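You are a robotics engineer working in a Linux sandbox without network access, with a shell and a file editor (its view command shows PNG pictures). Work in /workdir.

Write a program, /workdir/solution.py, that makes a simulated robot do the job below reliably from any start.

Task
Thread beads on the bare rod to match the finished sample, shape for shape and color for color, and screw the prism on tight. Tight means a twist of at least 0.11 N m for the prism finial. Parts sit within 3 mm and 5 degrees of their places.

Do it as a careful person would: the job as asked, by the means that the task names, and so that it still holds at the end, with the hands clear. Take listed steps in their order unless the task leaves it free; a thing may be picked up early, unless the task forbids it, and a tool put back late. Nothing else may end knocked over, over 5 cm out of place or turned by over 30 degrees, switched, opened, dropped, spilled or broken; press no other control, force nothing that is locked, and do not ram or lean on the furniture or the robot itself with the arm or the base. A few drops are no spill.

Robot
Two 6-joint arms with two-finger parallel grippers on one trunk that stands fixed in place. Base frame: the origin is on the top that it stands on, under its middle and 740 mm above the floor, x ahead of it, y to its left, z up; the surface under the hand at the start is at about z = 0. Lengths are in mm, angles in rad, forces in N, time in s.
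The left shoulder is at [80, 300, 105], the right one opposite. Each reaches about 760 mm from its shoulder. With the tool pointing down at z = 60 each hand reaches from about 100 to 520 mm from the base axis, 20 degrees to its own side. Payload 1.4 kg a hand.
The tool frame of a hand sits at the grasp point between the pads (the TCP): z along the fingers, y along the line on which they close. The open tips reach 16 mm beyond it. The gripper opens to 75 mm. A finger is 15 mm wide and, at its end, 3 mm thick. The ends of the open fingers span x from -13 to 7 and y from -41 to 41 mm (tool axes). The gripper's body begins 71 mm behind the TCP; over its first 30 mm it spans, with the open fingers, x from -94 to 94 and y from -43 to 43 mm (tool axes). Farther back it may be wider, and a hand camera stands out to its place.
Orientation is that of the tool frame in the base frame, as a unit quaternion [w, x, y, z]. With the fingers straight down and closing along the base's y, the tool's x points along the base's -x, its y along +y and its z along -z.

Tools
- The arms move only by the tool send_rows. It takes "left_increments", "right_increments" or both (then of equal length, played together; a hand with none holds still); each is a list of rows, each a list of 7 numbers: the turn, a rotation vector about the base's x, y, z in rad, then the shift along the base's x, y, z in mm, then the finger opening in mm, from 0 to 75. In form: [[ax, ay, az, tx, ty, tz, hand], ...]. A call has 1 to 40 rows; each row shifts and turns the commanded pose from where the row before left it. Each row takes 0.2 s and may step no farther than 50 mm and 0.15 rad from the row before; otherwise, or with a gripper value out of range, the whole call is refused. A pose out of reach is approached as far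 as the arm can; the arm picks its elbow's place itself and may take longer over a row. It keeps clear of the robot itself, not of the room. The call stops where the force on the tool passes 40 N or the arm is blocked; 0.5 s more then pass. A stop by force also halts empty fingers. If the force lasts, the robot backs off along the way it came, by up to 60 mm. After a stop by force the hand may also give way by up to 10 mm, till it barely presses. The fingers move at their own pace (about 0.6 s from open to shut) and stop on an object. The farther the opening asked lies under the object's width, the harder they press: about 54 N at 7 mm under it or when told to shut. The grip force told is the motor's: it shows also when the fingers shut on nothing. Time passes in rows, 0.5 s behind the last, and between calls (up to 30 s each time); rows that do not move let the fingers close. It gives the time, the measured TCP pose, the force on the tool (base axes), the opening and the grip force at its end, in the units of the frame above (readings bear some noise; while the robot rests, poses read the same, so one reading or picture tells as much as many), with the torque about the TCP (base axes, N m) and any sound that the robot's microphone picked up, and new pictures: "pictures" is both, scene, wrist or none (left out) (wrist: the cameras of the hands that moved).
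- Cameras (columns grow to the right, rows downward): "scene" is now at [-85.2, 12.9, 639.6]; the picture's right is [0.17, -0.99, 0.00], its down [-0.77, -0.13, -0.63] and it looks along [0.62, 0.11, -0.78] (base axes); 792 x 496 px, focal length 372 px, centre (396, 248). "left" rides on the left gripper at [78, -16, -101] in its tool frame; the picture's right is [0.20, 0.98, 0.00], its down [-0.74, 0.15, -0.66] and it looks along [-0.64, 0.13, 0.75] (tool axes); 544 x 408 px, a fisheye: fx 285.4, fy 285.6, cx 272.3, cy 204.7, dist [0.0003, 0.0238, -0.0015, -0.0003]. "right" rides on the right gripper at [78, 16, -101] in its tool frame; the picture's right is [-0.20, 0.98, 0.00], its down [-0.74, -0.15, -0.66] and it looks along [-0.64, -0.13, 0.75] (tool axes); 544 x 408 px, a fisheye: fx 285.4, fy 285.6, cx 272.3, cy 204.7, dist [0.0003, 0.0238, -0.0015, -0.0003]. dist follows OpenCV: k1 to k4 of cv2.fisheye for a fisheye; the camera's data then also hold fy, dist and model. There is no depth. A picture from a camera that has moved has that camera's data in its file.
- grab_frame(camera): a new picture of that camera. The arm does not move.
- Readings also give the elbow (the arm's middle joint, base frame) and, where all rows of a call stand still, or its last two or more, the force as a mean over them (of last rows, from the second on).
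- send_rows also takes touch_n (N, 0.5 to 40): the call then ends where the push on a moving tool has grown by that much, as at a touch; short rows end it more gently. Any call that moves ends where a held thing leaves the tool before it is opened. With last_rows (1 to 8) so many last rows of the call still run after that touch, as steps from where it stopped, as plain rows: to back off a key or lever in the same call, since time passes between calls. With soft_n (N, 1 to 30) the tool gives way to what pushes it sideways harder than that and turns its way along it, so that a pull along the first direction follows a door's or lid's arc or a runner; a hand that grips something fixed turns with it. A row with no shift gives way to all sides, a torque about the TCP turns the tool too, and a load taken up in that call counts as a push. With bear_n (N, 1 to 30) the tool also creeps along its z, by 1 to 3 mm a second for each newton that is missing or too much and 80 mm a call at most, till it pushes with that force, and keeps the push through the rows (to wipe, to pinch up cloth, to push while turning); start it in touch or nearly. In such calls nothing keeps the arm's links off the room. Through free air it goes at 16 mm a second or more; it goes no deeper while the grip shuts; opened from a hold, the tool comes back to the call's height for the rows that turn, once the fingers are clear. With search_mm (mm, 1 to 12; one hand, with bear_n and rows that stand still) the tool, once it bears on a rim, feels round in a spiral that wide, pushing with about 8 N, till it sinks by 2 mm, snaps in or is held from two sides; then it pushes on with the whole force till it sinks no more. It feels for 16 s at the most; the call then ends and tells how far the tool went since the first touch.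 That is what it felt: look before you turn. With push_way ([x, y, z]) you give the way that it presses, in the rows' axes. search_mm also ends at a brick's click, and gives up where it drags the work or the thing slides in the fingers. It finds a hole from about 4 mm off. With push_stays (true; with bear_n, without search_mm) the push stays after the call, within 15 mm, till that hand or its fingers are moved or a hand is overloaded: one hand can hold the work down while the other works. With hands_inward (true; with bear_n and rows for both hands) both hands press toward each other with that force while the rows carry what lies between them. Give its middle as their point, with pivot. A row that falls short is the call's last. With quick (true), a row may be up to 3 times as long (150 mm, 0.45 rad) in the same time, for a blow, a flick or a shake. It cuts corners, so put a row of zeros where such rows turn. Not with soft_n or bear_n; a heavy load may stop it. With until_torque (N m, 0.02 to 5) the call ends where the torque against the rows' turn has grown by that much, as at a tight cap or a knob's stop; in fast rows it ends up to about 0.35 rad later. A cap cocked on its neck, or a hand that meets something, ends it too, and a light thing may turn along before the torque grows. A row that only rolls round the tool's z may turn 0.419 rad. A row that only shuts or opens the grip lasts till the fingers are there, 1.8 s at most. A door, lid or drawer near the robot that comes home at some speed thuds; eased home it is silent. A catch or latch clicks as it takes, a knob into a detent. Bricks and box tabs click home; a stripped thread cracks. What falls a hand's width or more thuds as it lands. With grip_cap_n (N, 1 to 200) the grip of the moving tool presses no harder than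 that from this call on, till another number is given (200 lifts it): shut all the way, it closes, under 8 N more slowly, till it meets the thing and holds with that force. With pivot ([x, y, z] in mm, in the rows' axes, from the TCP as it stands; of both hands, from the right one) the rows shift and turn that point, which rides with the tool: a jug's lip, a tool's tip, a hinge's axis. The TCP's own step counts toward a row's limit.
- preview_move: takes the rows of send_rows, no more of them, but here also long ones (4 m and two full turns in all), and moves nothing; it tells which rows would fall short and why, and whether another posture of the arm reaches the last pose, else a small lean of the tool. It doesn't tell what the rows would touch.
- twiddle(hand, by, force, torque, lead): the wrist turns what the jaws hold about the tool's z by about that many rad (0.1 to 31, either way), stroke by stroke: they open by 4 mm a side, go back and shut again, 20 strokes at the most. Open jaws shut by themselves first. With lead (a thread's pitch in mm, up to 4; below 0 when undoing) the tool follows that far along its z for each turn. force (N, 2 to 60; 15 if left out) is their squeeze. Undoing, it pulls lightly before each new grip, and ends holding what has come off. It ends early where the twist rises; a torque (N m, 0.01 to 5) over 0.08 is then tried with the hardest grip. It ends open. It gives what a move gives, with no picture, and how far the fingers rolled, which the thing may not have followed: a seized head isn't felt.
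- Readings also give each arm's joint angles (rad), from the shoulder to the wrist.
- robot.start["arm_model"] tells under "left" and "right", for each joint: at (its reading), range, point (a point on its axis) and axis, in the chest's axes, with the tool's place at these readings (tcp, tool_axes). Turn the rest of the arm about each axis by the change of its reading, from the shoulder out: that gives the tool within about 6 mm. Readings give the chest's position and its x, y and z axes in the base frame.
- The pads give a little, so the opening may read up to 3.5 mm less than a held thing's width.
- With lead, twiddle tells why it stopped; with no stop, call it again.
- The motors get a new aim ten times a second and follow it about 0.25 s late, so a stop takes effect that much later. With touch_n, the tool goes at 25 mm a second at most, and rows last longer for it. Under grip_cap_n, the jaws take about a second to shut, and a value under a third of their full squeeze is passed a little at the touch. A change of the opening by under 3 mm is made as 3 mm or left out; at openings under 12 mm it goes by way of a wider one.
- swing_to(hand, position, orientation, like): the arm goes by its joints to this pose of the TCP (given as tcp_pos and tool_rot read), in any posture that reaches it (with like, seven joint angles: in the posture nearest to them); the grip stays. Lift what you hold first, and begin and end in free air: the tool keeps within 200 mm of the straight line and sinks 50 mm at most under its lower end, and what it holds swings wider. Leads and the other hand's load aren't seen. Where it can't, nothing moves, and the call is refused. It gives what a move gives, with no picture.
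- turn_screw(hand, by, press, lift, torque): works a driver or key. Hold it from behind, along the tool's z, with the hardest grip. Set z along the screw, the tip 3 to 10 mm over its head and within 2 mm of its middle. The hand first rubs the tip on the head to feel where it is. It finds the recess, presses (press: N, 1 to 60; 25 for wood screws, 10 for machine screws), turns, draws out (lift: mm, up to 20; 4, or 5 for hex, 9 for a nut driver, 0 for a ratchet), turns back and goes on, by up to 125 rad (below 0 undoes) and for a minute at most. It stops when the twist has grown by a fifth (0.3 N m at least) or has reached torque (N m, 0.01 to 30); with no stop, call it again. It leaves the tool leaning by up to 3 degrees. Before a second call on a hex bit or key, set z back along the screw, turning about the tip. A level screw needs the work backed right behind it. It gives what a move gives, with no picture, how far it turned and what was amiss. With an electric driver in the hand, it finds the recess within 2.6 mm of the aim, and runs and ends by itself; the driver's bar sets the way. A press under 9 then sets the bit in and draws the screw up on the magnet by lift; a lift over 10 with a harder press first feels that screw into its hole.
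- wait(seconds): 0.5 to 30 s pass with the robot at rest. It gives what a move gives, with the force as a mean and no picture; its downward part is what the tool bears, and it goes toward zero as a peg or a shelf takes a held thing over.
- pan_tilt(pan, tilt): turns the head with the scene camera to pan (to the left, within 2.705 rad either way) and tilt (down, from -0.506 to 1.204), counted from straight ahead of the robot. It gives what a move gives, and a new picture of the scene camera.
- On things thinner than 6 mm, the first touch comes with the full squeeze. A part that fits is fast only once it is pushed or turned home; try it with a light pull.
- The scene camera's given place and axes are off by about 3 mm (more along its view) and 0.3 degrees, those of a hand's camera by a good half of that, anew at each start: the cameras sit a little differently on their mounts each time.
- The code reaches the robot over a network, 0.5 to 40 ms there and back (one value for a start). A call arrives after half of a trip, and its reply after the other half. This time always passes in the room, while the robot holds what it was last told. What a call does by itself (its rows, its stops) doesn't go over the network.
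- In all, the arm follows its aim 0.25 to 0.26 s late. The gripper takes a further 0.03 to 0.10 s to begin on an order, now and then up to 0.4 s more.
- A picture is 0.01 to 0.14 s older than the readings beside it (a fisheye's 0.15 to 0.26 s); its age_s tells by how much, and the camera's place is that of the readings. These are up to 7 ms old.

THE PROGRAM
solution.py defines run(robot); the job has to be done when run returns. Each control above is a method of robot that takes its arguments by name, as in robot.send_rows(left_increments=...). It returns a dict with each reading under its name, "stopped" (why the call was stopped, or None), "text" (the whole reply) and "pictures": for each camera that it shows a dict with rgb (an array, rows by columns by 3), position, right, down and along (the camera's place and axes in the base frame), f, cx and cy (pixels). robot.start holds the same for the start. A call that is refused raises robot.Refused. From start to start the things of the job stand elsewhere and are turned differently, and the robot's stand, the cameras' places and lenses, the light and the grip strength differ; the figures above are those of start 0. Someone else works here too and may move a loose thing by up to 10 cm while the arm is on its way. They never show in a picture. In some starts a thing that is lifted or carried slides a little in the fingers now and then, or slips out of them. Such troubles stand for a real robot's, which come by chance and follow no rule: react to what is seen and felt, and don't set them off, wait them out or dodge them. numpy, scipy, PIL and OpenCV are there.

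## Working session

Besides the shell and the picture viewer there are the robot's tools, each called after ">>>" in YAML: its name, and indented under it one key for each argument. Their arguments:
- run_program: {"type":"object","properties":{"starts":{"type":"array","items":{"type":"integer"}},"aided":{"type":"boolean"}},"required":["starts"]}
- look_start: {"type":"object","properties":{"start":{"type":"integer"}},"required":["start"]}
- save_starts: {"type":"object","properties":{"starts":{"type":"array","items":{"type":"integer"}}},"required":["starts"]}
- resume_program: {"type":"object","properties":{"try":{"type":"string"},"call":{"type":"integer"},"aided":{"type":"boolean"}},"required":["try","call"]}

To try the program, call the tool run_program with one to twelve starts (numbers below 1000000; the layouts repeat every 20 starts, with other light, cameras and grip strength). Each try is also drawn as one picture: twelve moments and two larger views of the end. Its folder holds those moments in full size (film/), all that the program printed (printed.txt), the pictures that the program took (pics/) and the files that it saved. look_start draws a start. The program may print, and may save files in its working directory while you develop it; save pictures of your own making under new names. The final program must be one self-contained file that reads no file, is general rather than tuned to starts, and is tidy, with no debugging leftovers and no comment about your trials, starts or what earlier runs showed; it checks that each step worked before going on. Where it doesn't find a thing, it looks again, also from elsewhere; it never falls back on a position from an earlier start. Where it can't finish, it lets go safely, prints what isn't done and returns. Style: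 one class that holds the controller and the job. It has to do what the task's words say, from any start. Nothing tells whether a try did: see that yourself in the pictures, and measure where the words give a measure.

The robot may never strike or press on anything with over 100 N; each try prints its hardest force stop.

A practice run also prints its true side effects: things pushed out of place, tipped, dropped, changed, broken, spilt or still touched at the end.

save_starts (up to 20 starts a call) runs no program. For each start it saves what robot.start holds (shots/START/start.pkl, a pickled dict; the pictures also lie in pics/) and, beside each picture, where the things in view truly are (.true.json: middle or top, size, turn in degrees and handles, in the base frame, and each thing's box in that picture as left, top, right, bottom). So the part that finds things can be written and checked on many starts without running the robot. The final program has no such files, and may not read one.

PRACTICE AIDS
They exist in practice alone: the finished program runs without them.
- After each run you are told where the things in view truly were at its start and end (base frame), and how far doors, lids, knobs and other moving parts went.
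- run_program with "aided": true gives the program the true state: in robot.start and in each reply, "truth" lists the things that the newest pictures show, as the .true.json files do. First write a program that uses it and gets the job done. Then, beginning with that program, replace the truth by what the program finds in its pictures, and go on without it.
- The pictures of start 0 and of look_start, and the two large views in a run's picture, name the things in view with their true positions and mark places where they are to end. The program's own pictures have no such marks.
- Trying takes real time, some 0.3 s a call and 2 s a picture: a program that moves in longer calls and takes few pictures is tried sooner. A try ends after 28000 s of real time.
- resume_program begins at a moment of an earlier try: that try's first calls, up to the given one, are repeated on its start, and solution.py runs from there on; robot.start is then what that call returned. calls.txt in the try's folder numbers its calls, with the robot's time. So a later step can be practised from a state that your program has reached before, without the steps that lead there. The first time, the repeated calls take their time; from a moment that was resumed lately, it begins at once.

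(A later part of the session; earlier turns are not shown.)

```bash
cd /workdir && cat src/f_*
```

```text
# ---------------------------------------------------------------- the job

HEAD_POLE = [block((0, 0), 25, 60), block((0, 0), 90, 46), block((-35, 0), 250, 35), block((-130, 0), 560, 45)]
UNSEEN_SIDES = [block((300, y + 200 * np.sign(y)), 280, 0, 0, (900, 200)) for y in (WORK_LOW[1], WORK_HIGH[1])]
RAISED_POSTURE = np.array([0, -0.2, 1.4, 0.8, 0, 0])
PAD = np.array([0.0, 0.0, 7.0])
TIP_CORNERS = np.array([[7, 0, 16], [-2, 0, 16]])
MOST_LEAD = np.array([0.06, 0.06, 0.06, 9, 9, 12])
LIFT, HOVER, CLEAR = 60, 10, 28
BODY_ZONE = 200
ENTERING_FORCE, HOLDING_FORCE = 3, 20
SEATING_TWIST, TIGHT_TWIST, AIMED_TWIST = 0.07, 0.135, 0.18


def make_thing(kind, colour, p, R=np.eye(3)):
    """A bead, the prism or a stand, with what each picture told of its place, its shape and its hole."""
    return SimpleNamespace(kind=kind, colour=colour, shape=None, p=p, R=R, sights={}, fits={}, holes={}, scores={},
                           examined=[], faith=0)


def length_of(thing):
    return 2 * PRISM_HALF if thing.kind == "prism" else SHAPES[thing.shape].height


def extent(thing, way):
    vertices = np.vstack([NUT, GLASS]) if thing.kind == "prism" else SHAPES[thing.shape].vertices
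    return np.ptp(way @ thing.R @ vertices.T, axis=-1)


def lying(thing):
    return abs(thing.R[2, 2]) < 0.95


def hole_of(bead):
    """The way that a bead's hole runs by all its sightings, and how sure that is."""
    evidence = sum(bead.holes.values(), 0.25 * (HOLE_POSES[:, 2, 2] > 0.99))
    return HOLE_POSES[np.argmax(evidence), :, 2], evidence.max()


def steepness(view, p):
    return unit(view.p - p)[2]


def name_of(thing):
    return "the prism" if thing.colour == "brass" else f"the {thing.shape} {thing.colour} bead"


def make_load(thing, p, R):
    """A thing as it sits in a tool that takes it at this pose, and how often to try it on the rod in that grip."""
    axes, by_nut = R.T @ thing.R, thing.kind == "prism" and (p + R @ PAD - thing.p) @ thing.R[:, 2] < NUT_MIDDLE / 2
    if thing.kind == "bead" and lying(thing) and axes[0, 2] > 0:
        axes = axes * [1, -1, -1]
    return SimpleNamespace(thing=thing, p=(thing.p - p) @ R, R=axes, rest_axes=axes,
                           lean=np.arctan2(-R[2, 0], -R[2, 2]), size=PRISM_HALF if thing.kind == "prism" else 17,
                           width=22 if by_nut else extent(thing, R[:, 1]),
                           tries=0 if by_nut or abs(axes[1, 2]) > 0.1 else 2)


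def raised(p, R, height):
    """The tool pose on the way up from this one, which runs between straight up and straight back."""
    return p + np.asarray(height)[..., None] * unit(UP - R[..., 2]), R


def pose_on_rod(load, heading, tip, gap):
    """The tool pose that holds the load upright, its lower end this far over the rod's tip; high up it draws back."""
    axis = load.R[:, 2]
    R = attitude(heading, np.arctan2(-axis[0], -axis[2]))
    R = turn(np.cross(R @ axis, UP)) @ R
    back = np.maximum(gap - HOVER, 0)[..., None] * 1.5 * yawed(heading)[..., 0]
    return tip + np.multiply.outer(gap + length_of(load.thing) / 2, UP) - back - R @ load.p, R


def pose_on_prism(middle, heading, lean):
    R = attitude(heading, lean)
    return middle + 5 * UP - 4 * R[..., 2], R


class BeadThreader:
    def __init__(self, robot):
        self.robot = robot
        self.arms = [make_arm(robot.start, side) for side in ("left", "right")]
        self.head = SimpleNamespace(side="scene", errors=np.zeros(6))
        self.random = np.random.default_rng(0)
        self.reply = self.rod = self.sample = None
        self.loose, self.former, self.walls, self.clutter, self.pattern, self.stack = [], [], [], [], [], []
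        self.occupied = (CELLS[..., 0] > 72) & (self.from_body(CELLS) > 150)
        self.troubles = RuntimeError, ValueError, robot.Refused
        self.combed, self.twists = False, [0.0]
        self.read(robot.start)

    # ------------------------------------------------------------ moving

    def read(self, reply):
        self.reply = reply
        for arm in self.arms:
            q = read_joints(arm, reply)
            arm.play = np.clip(arm.play - (q[0] - arm.q[0]), -BACKLASH, BACKLASH)
            arm.q, arm.width = q, reply[arm.side + "_gripper_width"]
            arm.p, arm.R = true_pose(arm, q, arm.play)

    def other(self, arm):
        return self.arms[arm is self.arms[0]]

    def send(self, arm, postures):
        """Sends a row for each posture and tells whether all of them ran freely."""
        points, _, axes = chain(arm, np.reshape(postures, (-1, 6)))
        rows = []
        for p, R in zip(points[:, 6], axes):
            before, arm.aim, arm.command = arm.command, (p, R), (p + arm.lead[3:], turn(arm.lead[:3]) @ R)
            step = difference(arm.command, before)
            parts = 1 + int(max(norm(step[:3]) / 0.149, norm(step[3:]) / 49))
            rows += [np.r_[step / parts, arm.opening].tolist()] * parts
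        for first in range(0, len(rows), 40):
            self.read(self.robot.send_rows(**{arm.side + "_increments": rows[first:first + 40]}))
            cut_short = self.reply["stopped"] or "out of reach" in self.reply["text"]
            if cut_short:
                self.rebase(arm)
            if arm.load is not None and (arm.width < 0.4 * arm.load.width or "left the tool" in self.reply["text"]):
                lost, arm.load = arm.load.thing, None
                raise RuntimeError(f"{name_of(lost)} left the fingers")
            if cut_short:
                return False
        return "leant on" not in self.reply["text"]

    def trim(self, arm, shift_gain, turn_gain=0.0):
        """Makes the next rows take up a share of what the soft joints trail their command by."""
        trail = difference(arm.aim, tool_reading(self.reply, arm.side))
        arm.lead = np.clip(arm.lead + np.r_[turn_gain * trail[:3], shift_gain * trail[3:]], -MOST_LEAD, MOST_LEAD)

    def rebase(self, arm):
        """Counts the rows from where the hand stands, as the robot does after a call that it has cut short."""
        arm.aim = arm.command = tool_reading(self.reply, arm.side)

    def follow(self, arm, postures, pace):
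        """Runs through closely spaced postures at up to pace mm a row, easing in and out."""
        points, _, R = chain(arm, postures)
        turned = np.maximum(norm(turn_vector(R[1:] @ inverse(R[:-1]))), np.abs(np.diff(postures, axis=0)).max(1))
        along = np.r_[0, np.cumsum(np.maximum(norm(np.diff(points[:, 6], axis=0)), 300 * turned) + 1e-6)]
        count = int(np.ceil(along[-1] / pace)) + 3
        steps = np.minimum(np.minimum(np.arange(count) + 1, count - np.arange(count)), 4)
        return self.send(arm, interpolate(np.cumsum(steps) / steps.sum() * along[-1], along, postures))

    def glide(self, arm, p, R, pace=20):
        share = np.linspace(0, 1, 12)[:, None]
        postures = solve(arm, arm.p + share * (p - arm.p), turn(share * turn_vector(R @ arm.R.T)) @ arm.R)
        return self.follow(arm, np.clip(postures, arm.low - 0.03, arm.high + 0.03), pace)

    def settle(self, arm, p, R, tolerance, tries=5):
        for _ in range(tries):
            if norm((p - arm.p) * [1, 1, 0.6]) < tolerance:
                break
            self.trim(arm, 0.8, 0.3)
            if not self.send(arm, solve(arm, p, R)):
                break
        return norm(p - arm.p)

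    def travel(self, arm, goal):
        for _ in range(5):
            if (np.abs(difference(arm.command, tool_reading(self.reply, arm.side))) > 0.8 * MOST_LEAD).any():
                self.rebase(arm)
            if norm((goal - arm.q) * JOINT_LEVERS) < 25:
                return
            path = find_path(arm, goal, self.room(arm), self.random)
            if path is None:
                break
            arm.lead *= 0.5
            self.trim(arm, 0.3, 0.3)
            self.follow(arm, np.vstack([joint_line(a, b) for a, b in zip(path, path[1:])]), 40)
            if self.reply["stopped"] or ("leant on" in self.reply["text"] and goal is not arm.parked):
                break
        arm.failed.append(goal)
        raise RuntimeError(f"the {arm.side} arm found no free way")

    def park(self, *arms):
        for arm in arms:
            self.travel(arm, arm.parked)

    def grip(self, arm, opening, force=200):
        arm.opening = float(opening)
        self.read(self.robot.send_rows(**{arm.side + "_increments": [[0] * 6 + [arm.opening]]}, grip_cap_n=force))

    # ------------------------------------------------------------ the room as it is known

    def stack_top(self):
        return SEAT + sum(length_of(piece) - BEDDING for piece in self.stack)

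    def rod_tip(self):
        return self.rod.p * LEVEL + ROD_TOP * UP

    def from_body(self, p):
        """How far a place is from the nearest of the robot's three feet."""
        return np.min([norm((p - foot) * LEVEL) for foot in (0, *(arm.base for arm in self.arms))], axis=0)

    def room(self, mover=None, without=None, parked=False, foot_top=FOOT_TOP):
        blocks = HEAD_POLE + UNSEEN_SIDES + self.walls + self.clutter
        for thing in self.loose:
            if thing is not without:
                half = (PRISM_HALF - PRISM_RADIUS, 0) if thing.kind == "prism" else (0, 0)
                blocks.append(block(thing.p, thing.p[2] + extent(thing, UP) / 2, 17, bearing(thing.R[:, 2]), half))
        for stand in filter(None, (self.rod, self.sample)):
            blocks.append(block(stand.p, foot_top, 0, bearing(stand.R[:, 0]), (FOOT_HALF, FOOT_HALF)))
            if stand is not without:
                top = SAMPLE_TOP if stand is self.sample else self.stack_top()
                blocks += [block(stand.p, top, 17), block(stand.p, ROD_TOP, 3)]
        balls = [arm_balls(arm, arm.parked if parked else arm.q, arm.width) for arm in self.arms if arm is not mover]
        return SimpleNamespace(blocks=blocks, balls=np.vstack(balls))

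    def floor_at(self, p):
        on_foot = any(np.abs((p - stand.p) @ stand.R)[:2].max() < FOOT_HALF for stand in (self.rod, self.sample))
        return FOOT_TOP if on_foot else 0

    def retire(self, thing):
        """Keeps the sightings of a thing that leaves its place, for they still tell about the cameras."""
        if len(thing.sights) > 1:
            self.former.append(SimpleNamespace(p=thing.p, sights=thing.sights))
        thing.sights = {}

    def forget(self, thing):
        self.retire(thing)
        self.loose = [other for other in self.loose if other is not thing]

    # ------------------------------------------------------------ seeing

    def look(self, *cameras):
        self.read(self.robot.wait(seconds=0.5))
        views = []
        for camera in cameras:
            view = make_view(self.robot.grab_frame(camera=camera.side)["pictures"][camera.side])
            scene = camera is self.head
            view.camera, view.key = camera, "scene" if scene else (camera.side, self.reply["t"])
            view.state = np.r_[view.p, turn_vector(view.R)] if scene else np.r_[camera.q, camera.play]
            self.place_view(view)
            views.append(view)
        return views

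    def place_view(self, view):
        view.p, view.R = camera_pose(view.camera, view.state)
        view.jaws = [(arm.p + sign * (arm.width / 2 + 1) * arm.R[:, 1], arm.R * [1, sign, 1])
                     for arm in self.arms for sign in (1, -1)]

    def adjust(self, view):
        calibrate(self.arms + [self.head], [self.rod, self.sample] + self.loose + self.former)
        self.read(self.reply)
        self.place_view(view)

    def in_sight(self, view, p, thing=None):
        return (in_frame(view, p, 18 * view.f[0] / norm(p - view.p)) and not behind_fingers(view, p[None])[0]
                and not hidden(view.p, p, self.room(without=thing)))

    def note(self, view, thing, seen, offset=0 * UP, blur=1.0):
        doubt = blur * np.hypot(0.35 / view.f[0], 0.4 / norm(seen - view.p))
        thing.sights[view.key, round(offset[2])] = SimpleNamespace(
            side=view.camera.side, state=view.state, way=unit(seen - view.p) @ view.R, offset=offset, doubt=doubt)

    def follow_up(self, view, thing, seen):
        """Takes a thing that shows clearly beside its known place as moved."""
        if norm(np.cross(unit(seen - view.p), thing.p - view.p)) > 4 or not thing.sights:
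            self.retire(thing)
            thing.p = landing(view, seen - view.p, thing.p[2])
            thing.fits, thing.holes, thing.examined = {}, {}, []

    def fit_loose(self, view, thing, reach):
        """How each shape that the thing may have fits near its known place, and the best of these fits."""
        if thing.kind == "prism":
            found = fit_prism(view, thing.p + NUT_MIDDLE * thing.R[:, 2], reach)
            return {"prism": found}, found
        base, (hole, evidence) = thing.p * LEVEL + self.floor_at(thing.p) * UP, hole_of(thing)
        for axes in ([hole], [hole, *yawed(np.arange(0, 180, 15) * DEG)[:, 0]]):
            fits = {shape: fit_loose_bead(view, thing.colour, base, shape, axes, reach)
                    for shape in shapes_of(thing.colour)}
            best = max(fits.values(), key=lambda found: found.score)
            if evidence > 0.6 or best.match > (0.75 if thing.colour in HUES else 0.9):
                break
        return fits, best

    def sight_loose(self, view, thing, reach, needed, trusted=True):
        """Seeks a bead or the prism near its known place and notes where, in what shape and how turned it shows."""
        fits, found = self.fit_loose(view, thing, reach)
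        if found.match < needed * (0.55 if thing.kind == "prism" else 1):
            return False
        before = hole_of(thing)[0]
        if trusted:
            self.follow_up(view, thing, found.p)
        if thing.kind == "bead" and thing.colour in HUES:
            thing.holes[view.key] = hole_depths(view, found.p, 22 if found is fits["cube"] else 27)
            if abs(rest_poses("round", hole_of(thing)[0])[0, :, 2] @ rest_poses("round", before)[0, :, 2]) < 0.99:
                thing.fits = {}
                fits, found = self.fit_loose(view, thing, reach)
        thing.fits[view.key] = (view.f[0] / norm(thing.p - view.p) * found.match) ** 3, fits
        weights, all_fits = zip(*thing.fits.values())
        thing.scores = {shape: np.average([f[shape].score for f in all_fits], weights=weights) for shape in fits}
        thing.shape = max(fits, key=thing.scores.get)
        thing.R = all_fits[np.argmax(weights)][thing.shape].R
        thing.p = thing.p * LEVEL + (self.floor_at(thing.p) + extent(thing, UP) / 2) * UP
        self.note(view, thing, found.p, blur=4 if lying(thing) else 0.9 / found.match)
        return True

    def sight_stand(self, view, stand):
        """Notes where a stand's foot and its bare tip show."""
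        foot = fit([view], [(FOOT_FACE, "white")], stand.p, stand.R, [3, 3, 3, 0, 0, 0.1], 6)
        if self.in_sight(view, stand.p, stand) and steepness(view, stand.p) > 0.25 and foot.match > 0.5:
            if view.camera is self.head:
                self.follow_up(view, stand, foot.p)
                stand.R = foot.R
            self.note(view, stand, foot.p)
        bare = stand is self.rod and self.stack_top() < ROD_TOP - 30
        if bare and view.camera is not self.head and self.in_sight(view, self.rod_tip(), stand):
            tip = fit([view], [rod_part(25)], self.rod_tip(), stand.R, [3, 3, 3, 0, 0, 0], 6)
            if tip.match > 0.55:
                self.note(view, stand, tip.p, self.rod_tip() - stand.p, 1.5)

    def taken(self, p):
        return any(norm(p - thing.p) < (18 if thing.kind == "bead" else 30)
                   for thing in [self.rod, self.sample] + self.loose)

    def candidates(self, view):
        """Things that may show in a picture and are not yet known."""
        spots = []
        for colour, way, width in colour_blobs(view, self.loose):
            p = landing(view, way, 13 + self.floor_at(landing(view, way, 13 + FOOT_TOP)))
            if 11 < width * norm(p - view.p) < (28 if colour == "brass" else 42):
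                spots.append((colour, p))
        for colour, p in spots + list(disc_spots(view)):
            inside = (WORK_LOW < p[:2]).all() and (p[:2] < WORK_HIGH).all()
            if inside and not self.taken(p) and steepness(view, p) > 0.45 and self.in_sight(view, p):
                kind, middle = ("prism", p - NUT_MIDDLE * UP) if colour == "brass" else ("bead", p)
                yield make_thing(kind, colour, middle)

    def survey(self, view):
        """Brings what is known of the room, the arms and the cameras up to date with a picture."""
        self.clutter = []
        for stand in (self.rod, self.sample):
            self.sight_stand(view, stand)
        for thing in self.loose:
            if self.in_sight(view, thing.p, thing) and (view.camera is self.head or norm(thing.p - view.p) < 520):
                steep = steepness(view, thing.p) > 0.35
                seen = self.sight_loose(view, thing, 7, 0.55, trusted=steep)
                thing.faith = min(thing.faith + steep * (1 if seen else -1), 2)
                listed_twice = sum(norm(other.p - thing.p) < 10 for other in self.loose) > 1
                if thing.faith < 0 or listed_twice:
                    self.forget(thing)
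        self.adjust(view)
        for thing in self.candidates(view):
            if (self.sight_loose(view, thing, 8, 0.7) and not self.taken(thing.p)
                    and convincing(view, thing.colour, thing.shape, thing.fits[view.key][1][thing.shape])):
                self.loose.append(thing)
        for thing in self.loose:
            if list(thing.fits) == [view.key]:
                self.occupied &= norm(CELLS - thing.p) > 45
        if view.camera is self.head:
            mark_clutter(view, self.room(), self.occupied)
        self.clutter = clutter_blocks(self.occupied)

    def find_stands(self, view):
        """Finds the sample and the rod where they are not yet known, or no longer stand."""
        feet = find_feet(view)
        if self.sample is None or self.rod is None:
            for foot in feet[::-1]:
                if foot.bare:
                    self.rod = make_thing("stand", None, foot.p, foot.R)
                elif foot.beaded:
                    self.sample = make_thing("stand", None, foot.p, foot.R)
        else:
            feet = [foot for foot in feet if foot.match > 0.65]
            apart = np.array([[norm(foot.p - stand.p) for foot in feet] for stand in (self.rod, self.sample)])
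            for i, j in zip(*linear_sum_assignment(np.minimum(apart, 150))):
                if apart[i, j] < 150:
                    stand = (self.rod, self.sample)[i]
                    self.follow_up(view, stand, feet[j].p)
                    stand.R = feet[j].R
        return self.sample is not None and self.rod is not None

    def overview(self):
        """Surveys the whole table from the head, with the arms out of the way."""
        self.park(*self.arms)
        for pan in (0, 0.4, -0.4):
            if norm(np.subtract(self.reply["head pan, tilt"], [pan, 0.98])) > 0.02:
                self.read(self.robot.pan_tilt(pan=pan, tilt=0.98))
            view, = self.look(self.head)
            if pan == 0:
                self.walls = [block((find_wall(view) + 165, 0), 2000, 0, 0, (200, 2000))]
            if self.find_stands(view):
                self.survey(view)
                return view
        raise RuntimeError("the rod or the sample is nowhere to be seen")

    def vantages(self, arm, target, distances, elevations, margin, subject=None, roll=0.0):
        """Free postures from which the hand's camera has a point in clear sight, and the camera's place in each."""
        uniform = self.random.uniform
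        for count, aside in ((1200, 0), (4000, 0.7)):
            heading = bearing(target - arm.base) + (1.5 + aside) * uniform(-1, 1, count)
            down = uniform(*elevations, count) * DEG
            way = attitude(heading, np.pi / 2 - down)[..., 2]
            eyes = target - uniform(*distances, (count, 1)) * way
            R = attitude(heading + uniform(-aside, aside, count), uniform(58 - 25 * aside, 75, count) * DEG - down)
            R = turn(way * uniform(-roll, roll, (count, 1))) @ R
            q, local = solve(arm, eyes - R @ arm.eye, R), apply(inverse(R @ arm.eye_axes), way)
            fine = (slack(arm, q) > 0.05) & (np.abs(local[:, 0]) < 0.68) & (np.abs(local[:, 1] + 0.34) < 0.24)
            q, eyes = q[fine], eyes[fine]
            good = (clearance(arm, q, self.room(arm), 75) > margin) & ~hidden(eyes, target, self.room(arm, subject))
            if good.sum() > 5:
                break
        return q[good], eyes[good]

    def look_from(self, arm, q, opening=75):
        arm.opening = float(opening)
        self.travel(arm, q)
        return self.look(arm)[0]

    def learn_arm(self, arm):
        """Learns an arm's errors by looking at the beads and the rod from postures that differ widely."""
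        self.park(*self.arms)
        visited, aligned = [], 0
        for _ in range(14):
            beads = np.array([thing.p for thing in self.loose if thing.colour in HUES])
            if aligned < 5:
                target = beads[self.random.choice(len(beads), 4 if aligned else 30)].mean(0)
                q, _ = self.vantages(arm, target, (230, 420), (35, 80), 35 if aligned > 1 else 60, roll=0.2 * aligned)
            else:
                q, _ = self.vantages(arm, self.rod_tip(), (170, 300), (15, 45), 25, self.rod)
            if not len(q):
                continue
            eyes, axes = eye_pose(arm, q)
            local = unit(beads - eyes[:, None]) @ axes
            shown = ((local[..., 2] > 0.72) & (-0.5 < local[..., 1]) & (local[..., 1] < -0.1)).sum(1)
            novelty = np.min([norm(q - earlier) for earlier in visited], axis=0) if visited else 0
            visited.append(q[np.argmax(np.minimum(shown, 5) + 0.1 * shown + aligned * novelty)])
            view = self.look_from(arm, visited[-1])
            if aligned < 5:
                if not align(view, self.loose):
                    continue
                for thing in self.loose:
                    if thing.kind == "bead" and self.in_sight(view, thing.p, thing):
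                        self.sight_loose(view, thing, 12, 0.6, trusted=False)
                self.adjust(view)
            self.survey(view)
            if aligned in (3, 5):
                self.survey(*self.look(self.head))
            aligned += 1
            if aligned == 8:
                break
        if aligned < 3:
            raise RuntimeError(f"the {arm.side} hand's camera did not recognise the beads")

    def side_views(self, arm, stand):
        """Pictures of a stand's column from the side, at three heights."""
        views = []
        for height in (60, 140, 220):
            target = stand.p * LEVEL + height * UP
            q, eyes = self.vantages(arm, target, (170, 380), (0, 25), 25, stand)
            if len(q):
                views.append(self.look_from(arm, q[np.argmin(norm(eyes - target) + 1.5 * (eyes - target)[:, 2])]))
                self.survey(views[-1])
        return views

    def study(self):
        """Finds the things, calibrates the arms and reads the sample."""
        for arm in self.arms:
            self.glide(arm, *true_pose(arm, RAISED_POSTURE), 30)
        self.persist(3, self.overview)
        if sum(thing.colour in HUES for thing in self.loose) < 3:
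            raise RuntimeError("the beads are nowhere to be seen")
        for arm in self.arms:
            self.persist(3, self.learn_arm, arm)
            self.persist(3, self.overview)
        self.persist(3, self.read_sample)

    def read_sample(self):
        """Reads the sample with one hand after the other till two readings agree."""
        readings = []
        for arm in 4 * self.arms:
            views = self.side_views(arm, self.sample)
            self.park(arm)
            beads = views and read_stack(views, self.sample.p)
            reading = ", ".join(f"{bead.shape} {bead.colour}" for bead in beads)
            if beads and reading in readings:
                print(f"The sample, from the bottom: {reading}.")
                self.pattern = beads
                return
            readings.append(reading)
        raise RuntimeError("the sample could not be read")
```

```bash
cd /workdir && head -c 29000 src/g_*
```

```text
    # ------------------------------------------------------------ choosing and planning

    def wanted(self):
        """The loose thing that goes on the rod next, or None if none is known."""
        slots = self.pattern[len(self.stack):]
        if not slots:
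            prisms = [thing for thing in self.loose if thing.kind == "prism"]
            return max(prisms, key=lambda thing: thing.faith + thing.scores["prism"], default=None)
        slots = [slot for slot in slots if slot.colour == slots[0].colour]
        beads = [thing for thing in self.loose if thing.colour == slots[0].colour]
        misfit = np.full((len(slots), len(beads) + len(slots)), 0.15 if self.combed else 0.03)
        for i, slot in enumerate(slots):
            for k, bead in enumerate(beads):
                common = max(slot.scores[shape] + bead.scores[shape] for shape in bead.scores)
                misfit[i, k] = slot.scores[slot.shape] + 0.99 * bead.scores[bead.shape] - common - 0.002 * bead.faith
        choice = linear_sum_assignment(misfit)[1][0]
        return beads[choice] if choice < len(beads) else None

    def look_at(self, thing):
        """Looks at a loose thing from close by, and from a new side."""
        options = []
        for arm in self.arms:
            q, eyes = self.vantages(arm, thing.p, (160, 320), (30, 60), 25, thing)
            apart = np.subtract.outer(bearing(eyes - thing.p), thing.examined)
            novelty = (np.abs(np.sin(apart)) + 0.5 * np.abs(np.sin(apart / 2))).min(1, initial=1.4)
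            merit = novelty - norm(eyes - thing.p) / 400 - unit(eyes - thing.p)[:, 2]
            options += zip(merit, [arm] * len(q), q, bearing(eyes - thing.p))
        if options:
            _, arm, q, side = max(options, key=lambda option: option[0])
            thing.examined.append(side)
            self.park(self.other(arm))
            self.survey(self.look_from(arm, q))

    def examine(self, bead):
        """Looks at a coloured bead till its shape and the way of its hole are plain."""
        for _ in range(6):
            plain = hole_of(bead)[1] > 0.9 and any(weight > 0.5 for weight, _ in bead.fits.values())
            if plain or len(bead.examined) >= 5 or not any(bead is thing for thing in self.loose):
                return
            self.look_at(bead)

    def seek(self):
        """The thing that goes on next; the hands' cameras comb the table if the head does not see it."""
        colours = [slot.colour for slot in self.pattern[len(self.stack):][:1] if slot.colour in HUES]
        spots = [stand.p * LEVEL + 100 * unit(stand.p * LEVEL) + 13 * UP for stand in (self.rod, self.sample)]
        spots += [np.array([x, y, 13.0]) for x in (330, 540, 120) for y in (120, -120, 370, -370)]
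        for spot in spots:
            for arm in sorted(self.arms, key=lambda arm: norm(arm.base - spot)):
                for bead in self.loose:
                    if bead.colour in colours:
                        self.examine(bead)
                if self.combed or self.wanted() is not None:
                    return self.wanted()
                self.park(self.other(arm))
                q, eyes = self.vantages(arm, spot, (220, 420), (35, 85), 30)
                if len(q):
                    self.survey(self.look_from(arm, q[np.argmax(unit(eyes - spot)[:, 2])]))
        self.combed = True
        return self.seek()

    def rod_heading(self, arm, load):
        """The best heading at which this arm can put its load on the rod, and its merit (-inf if there is none)."""
        headings = bearing(self.rod.p - arm.base) + np.arange(-70, 71, 5) * DEG
        gaps = np.array([[-10 if load.thing.kind == "prism" else -50], [HOVER], [CLEAR]])
        q = solve(arm, *pose_on_rod(load, headings, self.rod_tip(), gaps))
        free, gap = slack(arm, q).min(0), clearance(arm, q, self.room(arm, self.rod, parked=True), 50).min(0)
        across = np.abs(np.sin(headings - bearing(self.rod.p - self.other(arm).base)))
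        merit = np.where((free > 0.01) & (gap > 12), 10 * np.minimum(free, 0.2) + np.minimum(gap, 40) / 20 + across
                         - 0.7 * np.abs(q[1, :, 4]), -np.inf)
        return headings[np.argmax(merit)], merit.max()

    def over_table(self, arm, p, R, room, opening):
        """For tool poses at the table: the postures above them, and their merit (-inf where the way is barred)."""
        q = solve(arm, *raised(p, R, [[0], [LIFT / 2], [LIFT]]))
        free, gap = slack(arm, q).min(0), np.full(len(p), -1.0)
        gap[free > 0.01] = clearance(arm, q[:, free > 0.01], room, opening, tips_down=True).min(0)
        failures = sum(np.exp(-norm(q[2] - posture) / 0.7) for posture in arm.failed)
        return q[2], np.where(gap > 0, 10 * np.minimum(free, 0.15) + 1.5 * np.sqrt(np.clip(gap, 0, 18))
                              - 0.7 * np.abs(q[0, :, 4]) - 0.3 * np.abs(q[0, :, 5]) - 5 * failures, -np.inf)

    def grasps(self, arm, thing, room):
        """The ways in which an arm can take a thing, best first."""
        if lying(thing):
            step = {"prism": 180, "round": 30}.get(thing.shape, 90)
            headings = bearing(thing.R[:, 2]) + np.arange(0, 360, step) * DEG
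            leans = np.arange(-45, 46, 7.5)
        else:
            sides = SHAPES[thing.shape].sides
            headings = bearing(thing.R[:, 0]) + (np.arange(sides) + 0.5) * 2 * np.pi / sides
            leans = np.array([-30, -15, 0, 15, 30, 34, 38, 42, 45, 47])
        offsets = [0, NUT_MIDDLE - 2] if thing.kind == "prism" else [0]
        heading, lean, offset = combinations(headings, leans * DEG, offsets)
        R = attitude(heading, lean)
        p = thing.p + np.outer(offset, thing.R[:, 2]) - R @ PAD
        p[:, 2] = np.maximum(p[:, 2], thing.p[2] - extent(thing, UP) / 2 + 1.5 - (R @ TIP_CORNERS.T)[:, 2].min(1))
        opening = extent(thing, R[..., 1]).max() + 15
        above, merit = self.over_table(arm, p, R, room, opening)
        merit += 2 * np.exp(-norm((above - arm.q) * JOINT_LEVERS) / 40) - lying(thing) * np.abs(lean + 0.4) + offset / 6
        return [SimpleNamespace(arm=arm, p=p[i], R=R[i], above=above[i], merit=merit[i], opening=opening,
                                load=make_load(thing, p[i], R[i])) for i in np.argsort(-merit) if merit[i] > -np.inf]

    def permitted(self, grasp):
        """Whether the robot, which keeps clear of itself, would take the hand all the way down to a grasp."""
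        if self.from_body(grasp.p) > BODY_ZONE:
            return True
        arm = grasp.arm
        for q in solve(arm, *raised(grasp.p, grasp.R, [0, LIFT / 2, LIFT])):
            points, _, axes = chain(arm, np.linspace(arm.q, q, 5)[1:])
            poses = [arm.command, *zip(points[:, 6], axes)]
            rows = [np.r_[difference(b, a), min(75, grasp.opening + 6)].tolist() for a, b in zip(poses, poses[1:])]
            if "last pose" in self.robot.preview_move(**{arm.side + "_increments": rows})["text"]:
                return False
        return True

    def direct_grasp(self, thing, known_as):
        """The best grasp with which a thing can go straight to the rod, or None."""
        options = []
        for arm in self.arms:
            at_rod = {}
            for grasp in self.grasps(arm, thing, self.room(arm, known_as, parked=True)):
                key = tuple(np.round(grasp.load.R[:, 2], 2))
                if key not in at_rod:
                    at_rod[key] = self.rod_heading(arm, grasp.load)[1] if grasp.load.tries else -np.inf
                grasp.merit += at_rod[key]
                if grasp.merit > -np.inf:
                    options.append(grasp)
        return next(filter(self.permitted, sorted(options, key=lambda grasp: -grasp.merit)), None)

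    def handy_place(self, arm, load):
        """A free place to put a load down, if possible one from which it can go straight to the rod."""
        room = self.room(arm, load.thing, parked=True)
        spots = self.random.uniform([130, -330, 0], [480, 330, 0], (4000, 3))
        space = np.minimum(block_gaps(spots, room.blocks), 70) * (self.from_body(spots) > BODY_ZONE)
        spots, space = spots[space > 40][:500] + extent(load.thing, UP) / 2 * UP, space[space > 40][:500]
        R = attitude(bearing(spots - arm.base) + self.random.uniform(-2, 2, len(spots)), load.lean)
        p = spots - R @ load.p
        above, merit = self.over_table(arm, p, R, room, load.width + 15)
        merit, places = merit + space / 15, []
        for i in self.random.permutation(np.argsort(-merit)[:min(120, np.isfinite(merit).sum())])[:40]:
            moved = make_thing(load.thing.kind, load.thing.colour, spots[i], R[i] @ load.rest_axes)
            moved.shape, moved.scores = load.thing.shape, load.thing.scores
            then = self.direct_grasp(moved, load.thing)
            places.append(SimpleNamespace(p=p[i], R=R[i], above=above[i], thing=moved, useful=then is not None,
                                          merit=merit[i] + (then.merit if then else -10)))
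            if sum(place.useful for place in places) == 8:
                break
        return max(places, key=lambda place: place.merit, default=None)

    def plan_grasp(self, thing):
        """The grasp that takes a thing to the rod or, where none does so well, to a handier place; or None."""
        best = self.direct_grasp(thing, thing)
        if best is not None and best.merit > 6.5:
            return best
        for arm in self.arms:
            grasp = next(filter(self.permitted, self.grasps(arm, thing, self.room(arm, thing, parked=True))), None)
            if grasp:
                place = self.handy_place(arm, grasp.load)
                grasp.merit -= 0 if place and place.useful else 20
                if place and (best is None or grasp.merit > best.merit):
                    best, grasp.load.tries = grasp, 0
        return best

    def ways_out(self, thing):
        """The free shifts along the table after which a hand can get at a thing, each followed by its merit."""
        rooms = [(arm, self.room(arm, thing, parked=True)) for arm in self.arms]
        for length, heading in zip(*combinations([30, 55, 80, 120], np.arange(0, 360, 5) * DEG)):
            path = thing.p + np.r_[0, np.linspace(-26, length, 14)][:, None] * yawed(heading)[:, 0]
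            gaps = np.minimum(block_gaps(path, rooms[0][1].blocks), self.from_body(path) - 45)
            if gaps.min() > min(gaps[0] - 2.5, 18):
                moved = SimpleNamespace(**{**vars(thing), "p": path[-1]})
                merits = [grasp.merit for arm, room in rooms for grasp in self.grasps(arm, moved, room)]
                if merits:
                    yield np.r_[moved.p - thing.p, max(merits) + np.minimum(gaps, 35).mean() / 4 - length / 15]

    def plan_push(self, thing):
        """The best pose from which the fingertips can push a thing along one of its ways out, or None."""
        ways, pushes, uniform, count, opening = list(self.ways_out(thing)), [], self.random.uniform, 6000, 4
        for arm in self.arms if ways else ():
            way, merit = np.split(self.random.choice(ways, count), [3], axis=1)
            R = turn(uniform(-0.7, 0.7, (count, 3)) * LEVEL) @ attitude(uniform(-np.pi, np.pi, count), 0)
            middle = thing.p + uniform(-3, 3, (count, 3)) - R @ TIP_CORNERS.mean(0)
            back = uniform(24, 50, (count, 1))
            p, end = middle - back * unit(way), middle + way - 10 * unit(way)
            above, ease = self.over_table(arm, p, R, self.room(arm, parked=True), opening)
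            room = self.room(arm, thing, parked=True)
            for place in np.linspace(p, end, 4)[1:]:
                free = ease > -np.inf
                ease[free] = np.minimum(ease[free], self.over_table(arm, place[free], R[free], room, opening)[1])
            merit = ease + (merit - back / 15)[:, 0] - 6 * R[:, 2, 2] - np.abs((unit(way) * R[..., 1]).sum(1))
            pushes += [SimpleNamespace(arm=arm, p=p[i], R=R[i], above=above[i], merit=merit[i], opening=opening,
                                       end=end[i]) for i in np.argsort(-merit)[:12] if merit[i] > -np.inf]
        return next(filter(self.permitted, sorted(pushes, key=lambda push: -push.merit)), None)

    # ------------------------------------------------------------ taking and putting down

    def hover_over(self, touch):
        """Brings the fingertips to rest just over the place where they are to work."""
        touch.arm.opening = float(touch.opening)
        self.travel(touch.arm, touch.above)
        self.glide(touch.arm, touch.p + 8 * UP, touch.R, 10)
        self.settle(touch.arm, touch.p + 8 * UP, touch.R, 1.5, 3)

    def push_out(self, thing):
        """Pushes a thing with the fingertips from a place where no hand can grip it."""
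        push = self.plan_push(thing)
        if push is None:
            raise RuntimeError(f"no hand can get at {name_of(thing)}")
        self.park(self.other(push.arm))
        self.hover_over(push)
        self.forget(thing)
        if self.glide(push.arm, push.p, push.R, 3):
            self.glide(push.arm, push.end, push.R, 3)
        self.glide(push.arm, *raised(push.arm.p, push.R, LIFT), 10)

    def approach(self):
        """Brings a hand over the next thing and makes sure of it from close by; gives the grasp."""
        for attempt in range(8):
            thing = self.seek()
            if thing is None:
                break
            grasp = self.plan_grasp(thing)
            if grasp is None:
                self.look_at(thing)
                if self.wanted() is thing and self.plan_grasp(thing) is None:
                    self.push_out(thing)
                self.overview()
                continue
            arm, posture = grasp.arm, grasp.above
            self.park(self.other(arm))
            view = self.look_from(arm, posture, grasp.opening)
            self.survey(view)
            if view.key not in thing.fits and not self.sight_loose(view, thing, 14, 0.5):
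                self.forget(thing)
                self.overview()
            elif (self.seek() if attempt < 4 else self.wanted()) is thing:
                grasp = self.plan_grasp(thing)
                if grasp and grasp.arm is arm and norm((grasp.above - arm.q) * JOINT_LEVERS) < 90:
                    return grasp
                if attempt in (2, 3):
                    arm.failed.append(posture)
        raise RuntimeError("the next piece was not found")

    def take(self, grasp):
        arm, thing = grasp.arm, grasp.load.thing
        arm.opening = float(grasp.opening)
        self.travel(arm, grasp.above)
        for height, tolerance in ((32, 2), (6, 1.5), (0, 0.9)):
            p, R = raised(grasp.p, grasp.R, height)
            if not self.glide(arm, p, R, 10) or norm(arm.p - p) > 9 or self.settle(arm, p, R, tolerance, 3) > 5:
                break
        else:
            self.grip(arm, 0, 40)
            if -7 < arm.width - grasp.load.width < 5:
                self.forget(thing)
                arm.load = grasp.load
                arm.load.p = (thing.p - arm.p) @ arm.R * [1, 0, 1]
            else:
                self.grip(arm, grasp.opening)
        self.glide(arm, *raised(grasp.p, grasp.R, LIFT))
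        if arm.load is None:
            arm.failed.append(grasp.above)
            raise RuntimeError(f"the fingers did not get hold of {name_of(thing)}")
        return arm

    def put_down(self, arm):
        load, arm.load = arm.load, None
        place = self.handy_place(arm, load)
        arm.load = load
        if place is None:
            raise RuntimeError(f"there is no free place for {name_of(load.thing)}")
        self.travel(arm, place.above)
        self.glide(arm, place.p + 10 * UP, place.R)
        self.settle(arm, place.p + 10 * UP, place.R, 2, 3)
        self.glide(arm, place.p - 2 * UP, place.R, 3)
        arm.load = None
        self.grip(arm, load.width + 15)
        self.loose.append(place.thing)
        self.glide(arm, *raised(place.p, place.R, LIFT))

    # ------------------------------------------------------------ threading

    def watch_from_side(self, holder):
        """Brings the other hand's camera to where it sees the rod's tip across the holder's line of sight."""
        arm, tip = self.other(holder), self.rod_tip()
        q, eyes = self.vantages(arm, tip, (170, 400), (2, 18), 25, self.rod)
        if not len(q):
            raise RuntimeError("there is no place to watch the rod from")
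        along = unit((eyes - tip) * LEVEL) @ unit((eye_pose(holder, holder.q)[0] - tip) * LEVEL)
        arm.opening = 75.0
        self.travel(arm, q[np.argmin(norm(eyes - tip) + 300 * (along - 0.15) ** 2)])

    def measure_rod(self, views, tip):
        """Finds the rod's tip in the hands' pictures, and shifts the views to agree on it."""
        free = ROD_TOP - self.stack_top() - 1
        parts, span = [rod_part(min(free, length)) for length in (12, 45)], np.inf
        if free < 20:
            top = self.stack[-1]
            parts = [(SHAPES[top.shape].vertices @ top.R.T + (top.p[2] - ROD_TOP) * UP, top.colour)]
            span = free + length_of(top) - 4
        rod = fit(views, parts, tip * LEVEL + ROD_TOP * UP, np.eye(3), [4, 4, 0, 0.004, 0.004, 0.1], 10, span)
        rod = fit(views, parts, rod.p, rod.R, [3, 3, 2, 0.004, 0.004, 0.1], 2, span)
        for view in views:
            single = fit([view], parts, rod.p, rod.R, [1, 1, 2, 0, 0, 0], 2, span)
            if single.match < 0.3:
                raise RuntimeError("the rod is not where it stood")
            view.shift = rod.p - single.p
            view.p = view.p + view.shift
        return rod.p if free >= 20 else fit(views, [(rod_part(free)[0], None)], rod.p, rod.R, [0.7, 0.7, 0, 0, 0, 0]).p

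    def measure_load(self, arm, views, reach, slides=(0,)):
        """Finds how the load, which may have slid down, sits in the fingers; gives the middle of its lower end."""
        load, thing = arm.load, arm.load.thing
        vertices = NUT if thing.kind == "prism" else SHAPES[thing.shape].vertices
        part = vertices, thing.colour if thing.colour in HUES else None
        p, R, spread = arm.p + arm.R @ load.p, arm.R @ load.R, [3, 3, 3, 0.015, 0.015, 0.05]
        found = max((fit(views, [part], p - slide * UP, R, spread, reach) for slide in slides),
                    key=lambda found: found.match - 0.005 * norm(found.p - p))
        if found.match < 0.25:
            raise RuntimeError(f"{name_of(thing)} does not show in the fingers")
        load.p, load.R = (found.p - arm.p) @ arm.R, arm.R.T @ found.R
        return found.p - found.R[:, 2] * length_of(thing) / 2

    def enter(self, arm, heading, tip, depth):
        """Lowers the load till it is this deep over the tip; where it sticks in its mouth, pushes straight down."""
        p, R = pose_on_rod(arm.load, heading, tip, 0)
        self.glide(arm, p + 2.5 * UP, R, 3)
        self.settle(arm, p + 2.5 * UP, R, 0.6, 6)
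        sunk, entered, push = -2, -2, np.zeros(3)
        while entered < depth and sunk - entered < 14 - 8 * abs(R[2, 2]) and push[2] > -ENTERING_FORCE:
            if entered > 0.8 and sunk - entered > 3:
                push += 0.4 * LEVEL * np.clip(self.reply[arm.side + "_force"], -2, 2) - 0.5 * UP
            else:
                sunk += 2
                self.trim(arm, 0.8 * LEVEL * (push[2] == 0))
            self.send(arm, 2 * [pressing(arm, solve(arm, p - sunk * UP, R), push)])
            entered = p[2] - arm.p[2]
        self.send(arm, solve(arm, p - (entered + 2) * UP, R))

    def slip_on(self, arm, heading, tip):
        """Steers the load onto the rod by both hands' cameras; gives the rod's tip."""
        load, cameras = arm.load, (arm, self.other(arm))
        prism = load.thing.kind == "prism"
        for _ in range(6):
            views = self.look(*cameras)
            tip = self.measure_rod(views, tip)
            self.measure_load(arm, views, 8)
            self.enter(arm, heading, tip, 5.5 if prism else 7)
            after = self.look(*cameras)
            for view, earlier in zip(after, views):
                view.p = view.p + earlier.shift
            try:
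                tip = self.measure_rod(after, tip) if prism else tip
                end = self.measure_load(arm, after, 5) - tip
            except RuntimeError:
                end = np.zeros(3)
            if norm(end[:2]) < 3.5 and end[2] < (-2.5 if prism else -4.5):
                return tip
            self.glide(arm, *pose_on_rod(load, heading, tip, HOVER), 5)
            caught = self.settle(arm, *pose_on_rod(load, heading, tip, HOVER), 3, 2) > HOVER
            if caught and norm(end[:2]) < 3.5:
                arm.lead *= 0.3
                self.glide(arm, *pose_on_rod(load, heading, tip, -10), 3)
                return tip
        raise RuntimeError(f"{name_of(load.thing)} would not go on the rod")

    def shows_on_rod(self, view, piece):
        if piece.kind == "prism":
            return fit_nut(view, piece.p + 3 * UP).match > 0.35
        base, cue = piece.p - length_of(piece) / 2 * UP, piece.colour if piece.colour in HUES else None
        found = fit_threaded_bead(view, cue, base, piece.shape, 5)
        piece.R = found.R
        return found.match > 0.4 and colour_at([view], found.p) == piece.colour

    def confirm(self, arm, piece):
        """Counts a piece as mounted if it shows on top of the stack from the side."""
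        piece.p = self.rod.p * LEVEL + (self.stack_top() + length_of(piece) / 2) * UP
        self.stack.append(piece)
        for arm in (self.other(arm), arm):
            q, eyes = self.vantages(arm, piece.p, (170, 380), (0, 35), 25, self.rod)
            cost = norm(eyes - piece.p) + eyes[:, 2]
            if len(q) and self.shows_on_rod(self.look_from(arm, q[np.argmin(cost)]), piece):
                return
        self.stack.pop()

    def thread(self, arm):
        """Brings the load to the rod, puts it on and lets go."""
        load, tip = arm.load, self.rod_tip()
        load.tries -= 1
        heading = self.rod_heading(arm, load)[0]
        self.travel(arm, solve(arm, *pose_on_rod(load, heading, tip, CLEAR)))
        self.settle(arm, *pose_on_rod(load, heading, tip, CLEAR), 3)
        views = self.look(arm)
        self.measure_load(arm, views, 5, slides=(0, 6, 12, 18))
        self.measure_rod(views, tip)
        try:
            self.glide(arm, *pose_on_rod(load, heading, tip, HOVER), 5)
            self.settle(arm, *pose_on_rod(load, heading, tip, HOVER), 3, 2)
            self.watch_from_side(arm)
            tip = self.slip_on(arm, heading, tip)
            if load.thing.kind == "bead":
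                self.glide(arm, *pose_on_rod(load, heading, tip, max(-50, self.stack_top() + 2 - ROD_TOP)), 6)
            arm.load = None
            self.grip(arm, load.width + 22)
        finally:
            self.glide(arm, *pose_on_rod(load, heading, tip, CLEAR), 15)
            if arm.load is None:
                self.confirm(arm, load.thing)

    def mount_next(self):
        """Puts the next bead, or after the last one the prism, on the rod."""
        count, reason = len(self.stack), "the next piece did not get onto the rod"
        for arm in self.arms:
            arm.failed = []
        for attempt in range(14):
            self.combed &= attempt % 7 > 0
            try:
                self.overview()
                arm = next((arm for arm in self.arms if arm.load), None) or self.take(self.approach())
                if arm.load.tries:
                    self.thread(arm)
                else:
                    self.put_down(arm)
            except self.troubles as trouble:
                reason = str(trouble)
                print(f"A setback: {reason}.")
            if len(self.stack) > count:
                return
        raise RuntimeError(reason)

    # ------------------------------------------------------------ screwing

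    def plan_strokes(self, arm):
        """The merit, the lean and the falling headings of this arm's longest free stroke round the prism, or None."""
        room, plans = self.room(arm, self.rod, parked=True), []
        headings = bearing(self.rod.p - arm.base) - np.arange(-90, 91, 10) * DEG
        for lean in np.arange(45, 81, 5) * DEG:
            p, R = pose_on_prism(self.stack[-1].p, headings, lean)
            q = solve(arm, np.array([p, p - 55 * R[..., 2]]), R)
            free = (slack(arm, q) > 0.04) & (clearance(arm, q, room, 75) > 18) & (np.abs(q[..., 4]) < 1.15)
            for first, last in zip(*np.triu_indices(len(headings), 2)):
                if last - first < 12 and free[0, first:last + 1].all() and free[1, (first + last + 1) // 2]:
                    merit = last - first - 5 * abs(lean - 60 * DEG) - np.abs(q[0, [first, last], 4]).max()
                    plans.append(SimpleNamespace(arm=arm, merit=merit, lean=lean, headings=headings[first:last + 1],
                                                 postures=q[:, first:last + 1].reshape(-1, 6)))
        return max(plans, key=lambda plan: plan.merit, default=None)

    def plan_hold(self, strokes):
        """The best pose in which the other hand presses both fingertips on the foot, clear of the strokes, or None."""
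        arm, uniform, count = self.other(strokes.arm), self.random.uniform, 6000
        room = self.room(arm, foot_top=FOOT_TOP - 20)
        swept = arm_balls(strokes.arm, strokes.postures[::2], 75)
        room.balls = swept[:, :len(LINK_BALLS) + len(HAND_BALLS)].reshape(-1, 4)
        for opening in (60, 44, 28, 4):
            lean = uniform(0, 1.05, count)
            R = attitude(bearing(self.rod.p - arm.base) + self.random.normal(0, 0.9, count), lean)
            leeway = FOOT_HALF - 10 - np.abs(R[..., 1] @ self.rod.R) * opening / 2
            spots = np.sin(uniform(-np.pi, np.pi, (count, 3))) * leeway * LEVEL @ self.rod.R.T
            p = self.rod.p + spots - R @ TIP_CORNERS[0]
            above, merit = self.over_table(arm, p, R, room, opening)
            best = np.argmax(merit - norm(spots) / 15 - 2 * lean)
            if merit[best] > -np.inf:
                return SimpleNamespace(arm=arm, p=p[best], R=R[best], above=above[best], opening=opening)
        return None

    def bear_down(self, arm, q, forces):
        self.send(arm, [pressing(arm, q, -force * UP) for force in forces])

    def hold_foot(self, hold):
        """Presses on the foot, which would otherwise turn along before the prism is tight."""
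        self.hover_over(hold)
        self.bear_down(hold.arm, solve(hold.arm, hold.p, hold.R), np.linspace(0, HOLDING_FORCE, 16))
        if norm(hold.arm.p - hold.p + 7 * UP) > 18:
            raise RuntimeError("the fingertips did not come to rest on the foot")

    def twist(self, arm, readings=1):
        """The torque on the hand about the rod's axis."""
        twists = [self.reply[arm.side + "_wrist_torque"][2]]
        for _ in range(readings - 1):
            self.read(self.robot.wait(seconds=0.5))
            twists.append(self.reply[arm.side + "_wrist_torque"][2])
        return np.mean(twists)

    def tight(self):
        """Whether the lasting twist has reached its aim, or has long stayed over what is needed."""
        return np.mean(self.twists[-2:]) > AIMED_TWIST or min(self.twists[-5:]) > TIGHT_TWIST

    def circle(self, arm, middles, headings, lean):
        postures = np.vstack([arm.q, solve(arm, *pose_on_prism(middles, headings, lean))])
        if not self.follow(arm, postures, 25):
            raise RuntimeError("the hand was stopped on its way round the prism")

    def sight_prism(self, arm, middle):
        found = fit_nut(*self.look(arm), middle)
        if found.match < 0.3:
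            raise RuntimeError("the prism does not show on the rod")
        return found.p

    def stroke(self, plan, middles, idle):
        """Grips the prism, turns it in small steps while feeling its twist, and lets go."""
        arm, headings = plan.arm, plan.headings
        self.grip(arm, 0)
        if not 24 < arm.width < 38:
            raise RuntimeError("the fingers did not get hold of the prism")
        done, last = 0.0, len(headings) - 1
        while done < last and not self.tight():
            steps = np.linspace(done, min(last, done + (0.7 if max(self.twists[-2:]) > SEATING_TWIST else 2.8)), 4)[1:]
            way, done = interpolate(steps, np.arange(last + 1), np.c_[middles, headings, idle]), steps[-1]
            self.circle(arm, way[:, :3], way[:, 3], plan.lean)
            self.twists.append(self.twist(arm) - way[-1, 4])
            if self.twists[-1] > SEATING_TWIST:
                self.read(self.robot.wait(seconds=2.5))
                self.twists[-1] = self.twist(arm, 4) - way[-1, 4]
        self.grip(arm, 70)

    def turn_prism(self, plan):
        """Turns the prism clockwise, stroke by stroke, till the twist shows that it is tight."""
        arm, lean, headings = plan.arm, plan.lean, plan.headings
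        half, middles, idle = len(headings) // 2, np.tile(self.stack[-1].p + 
```

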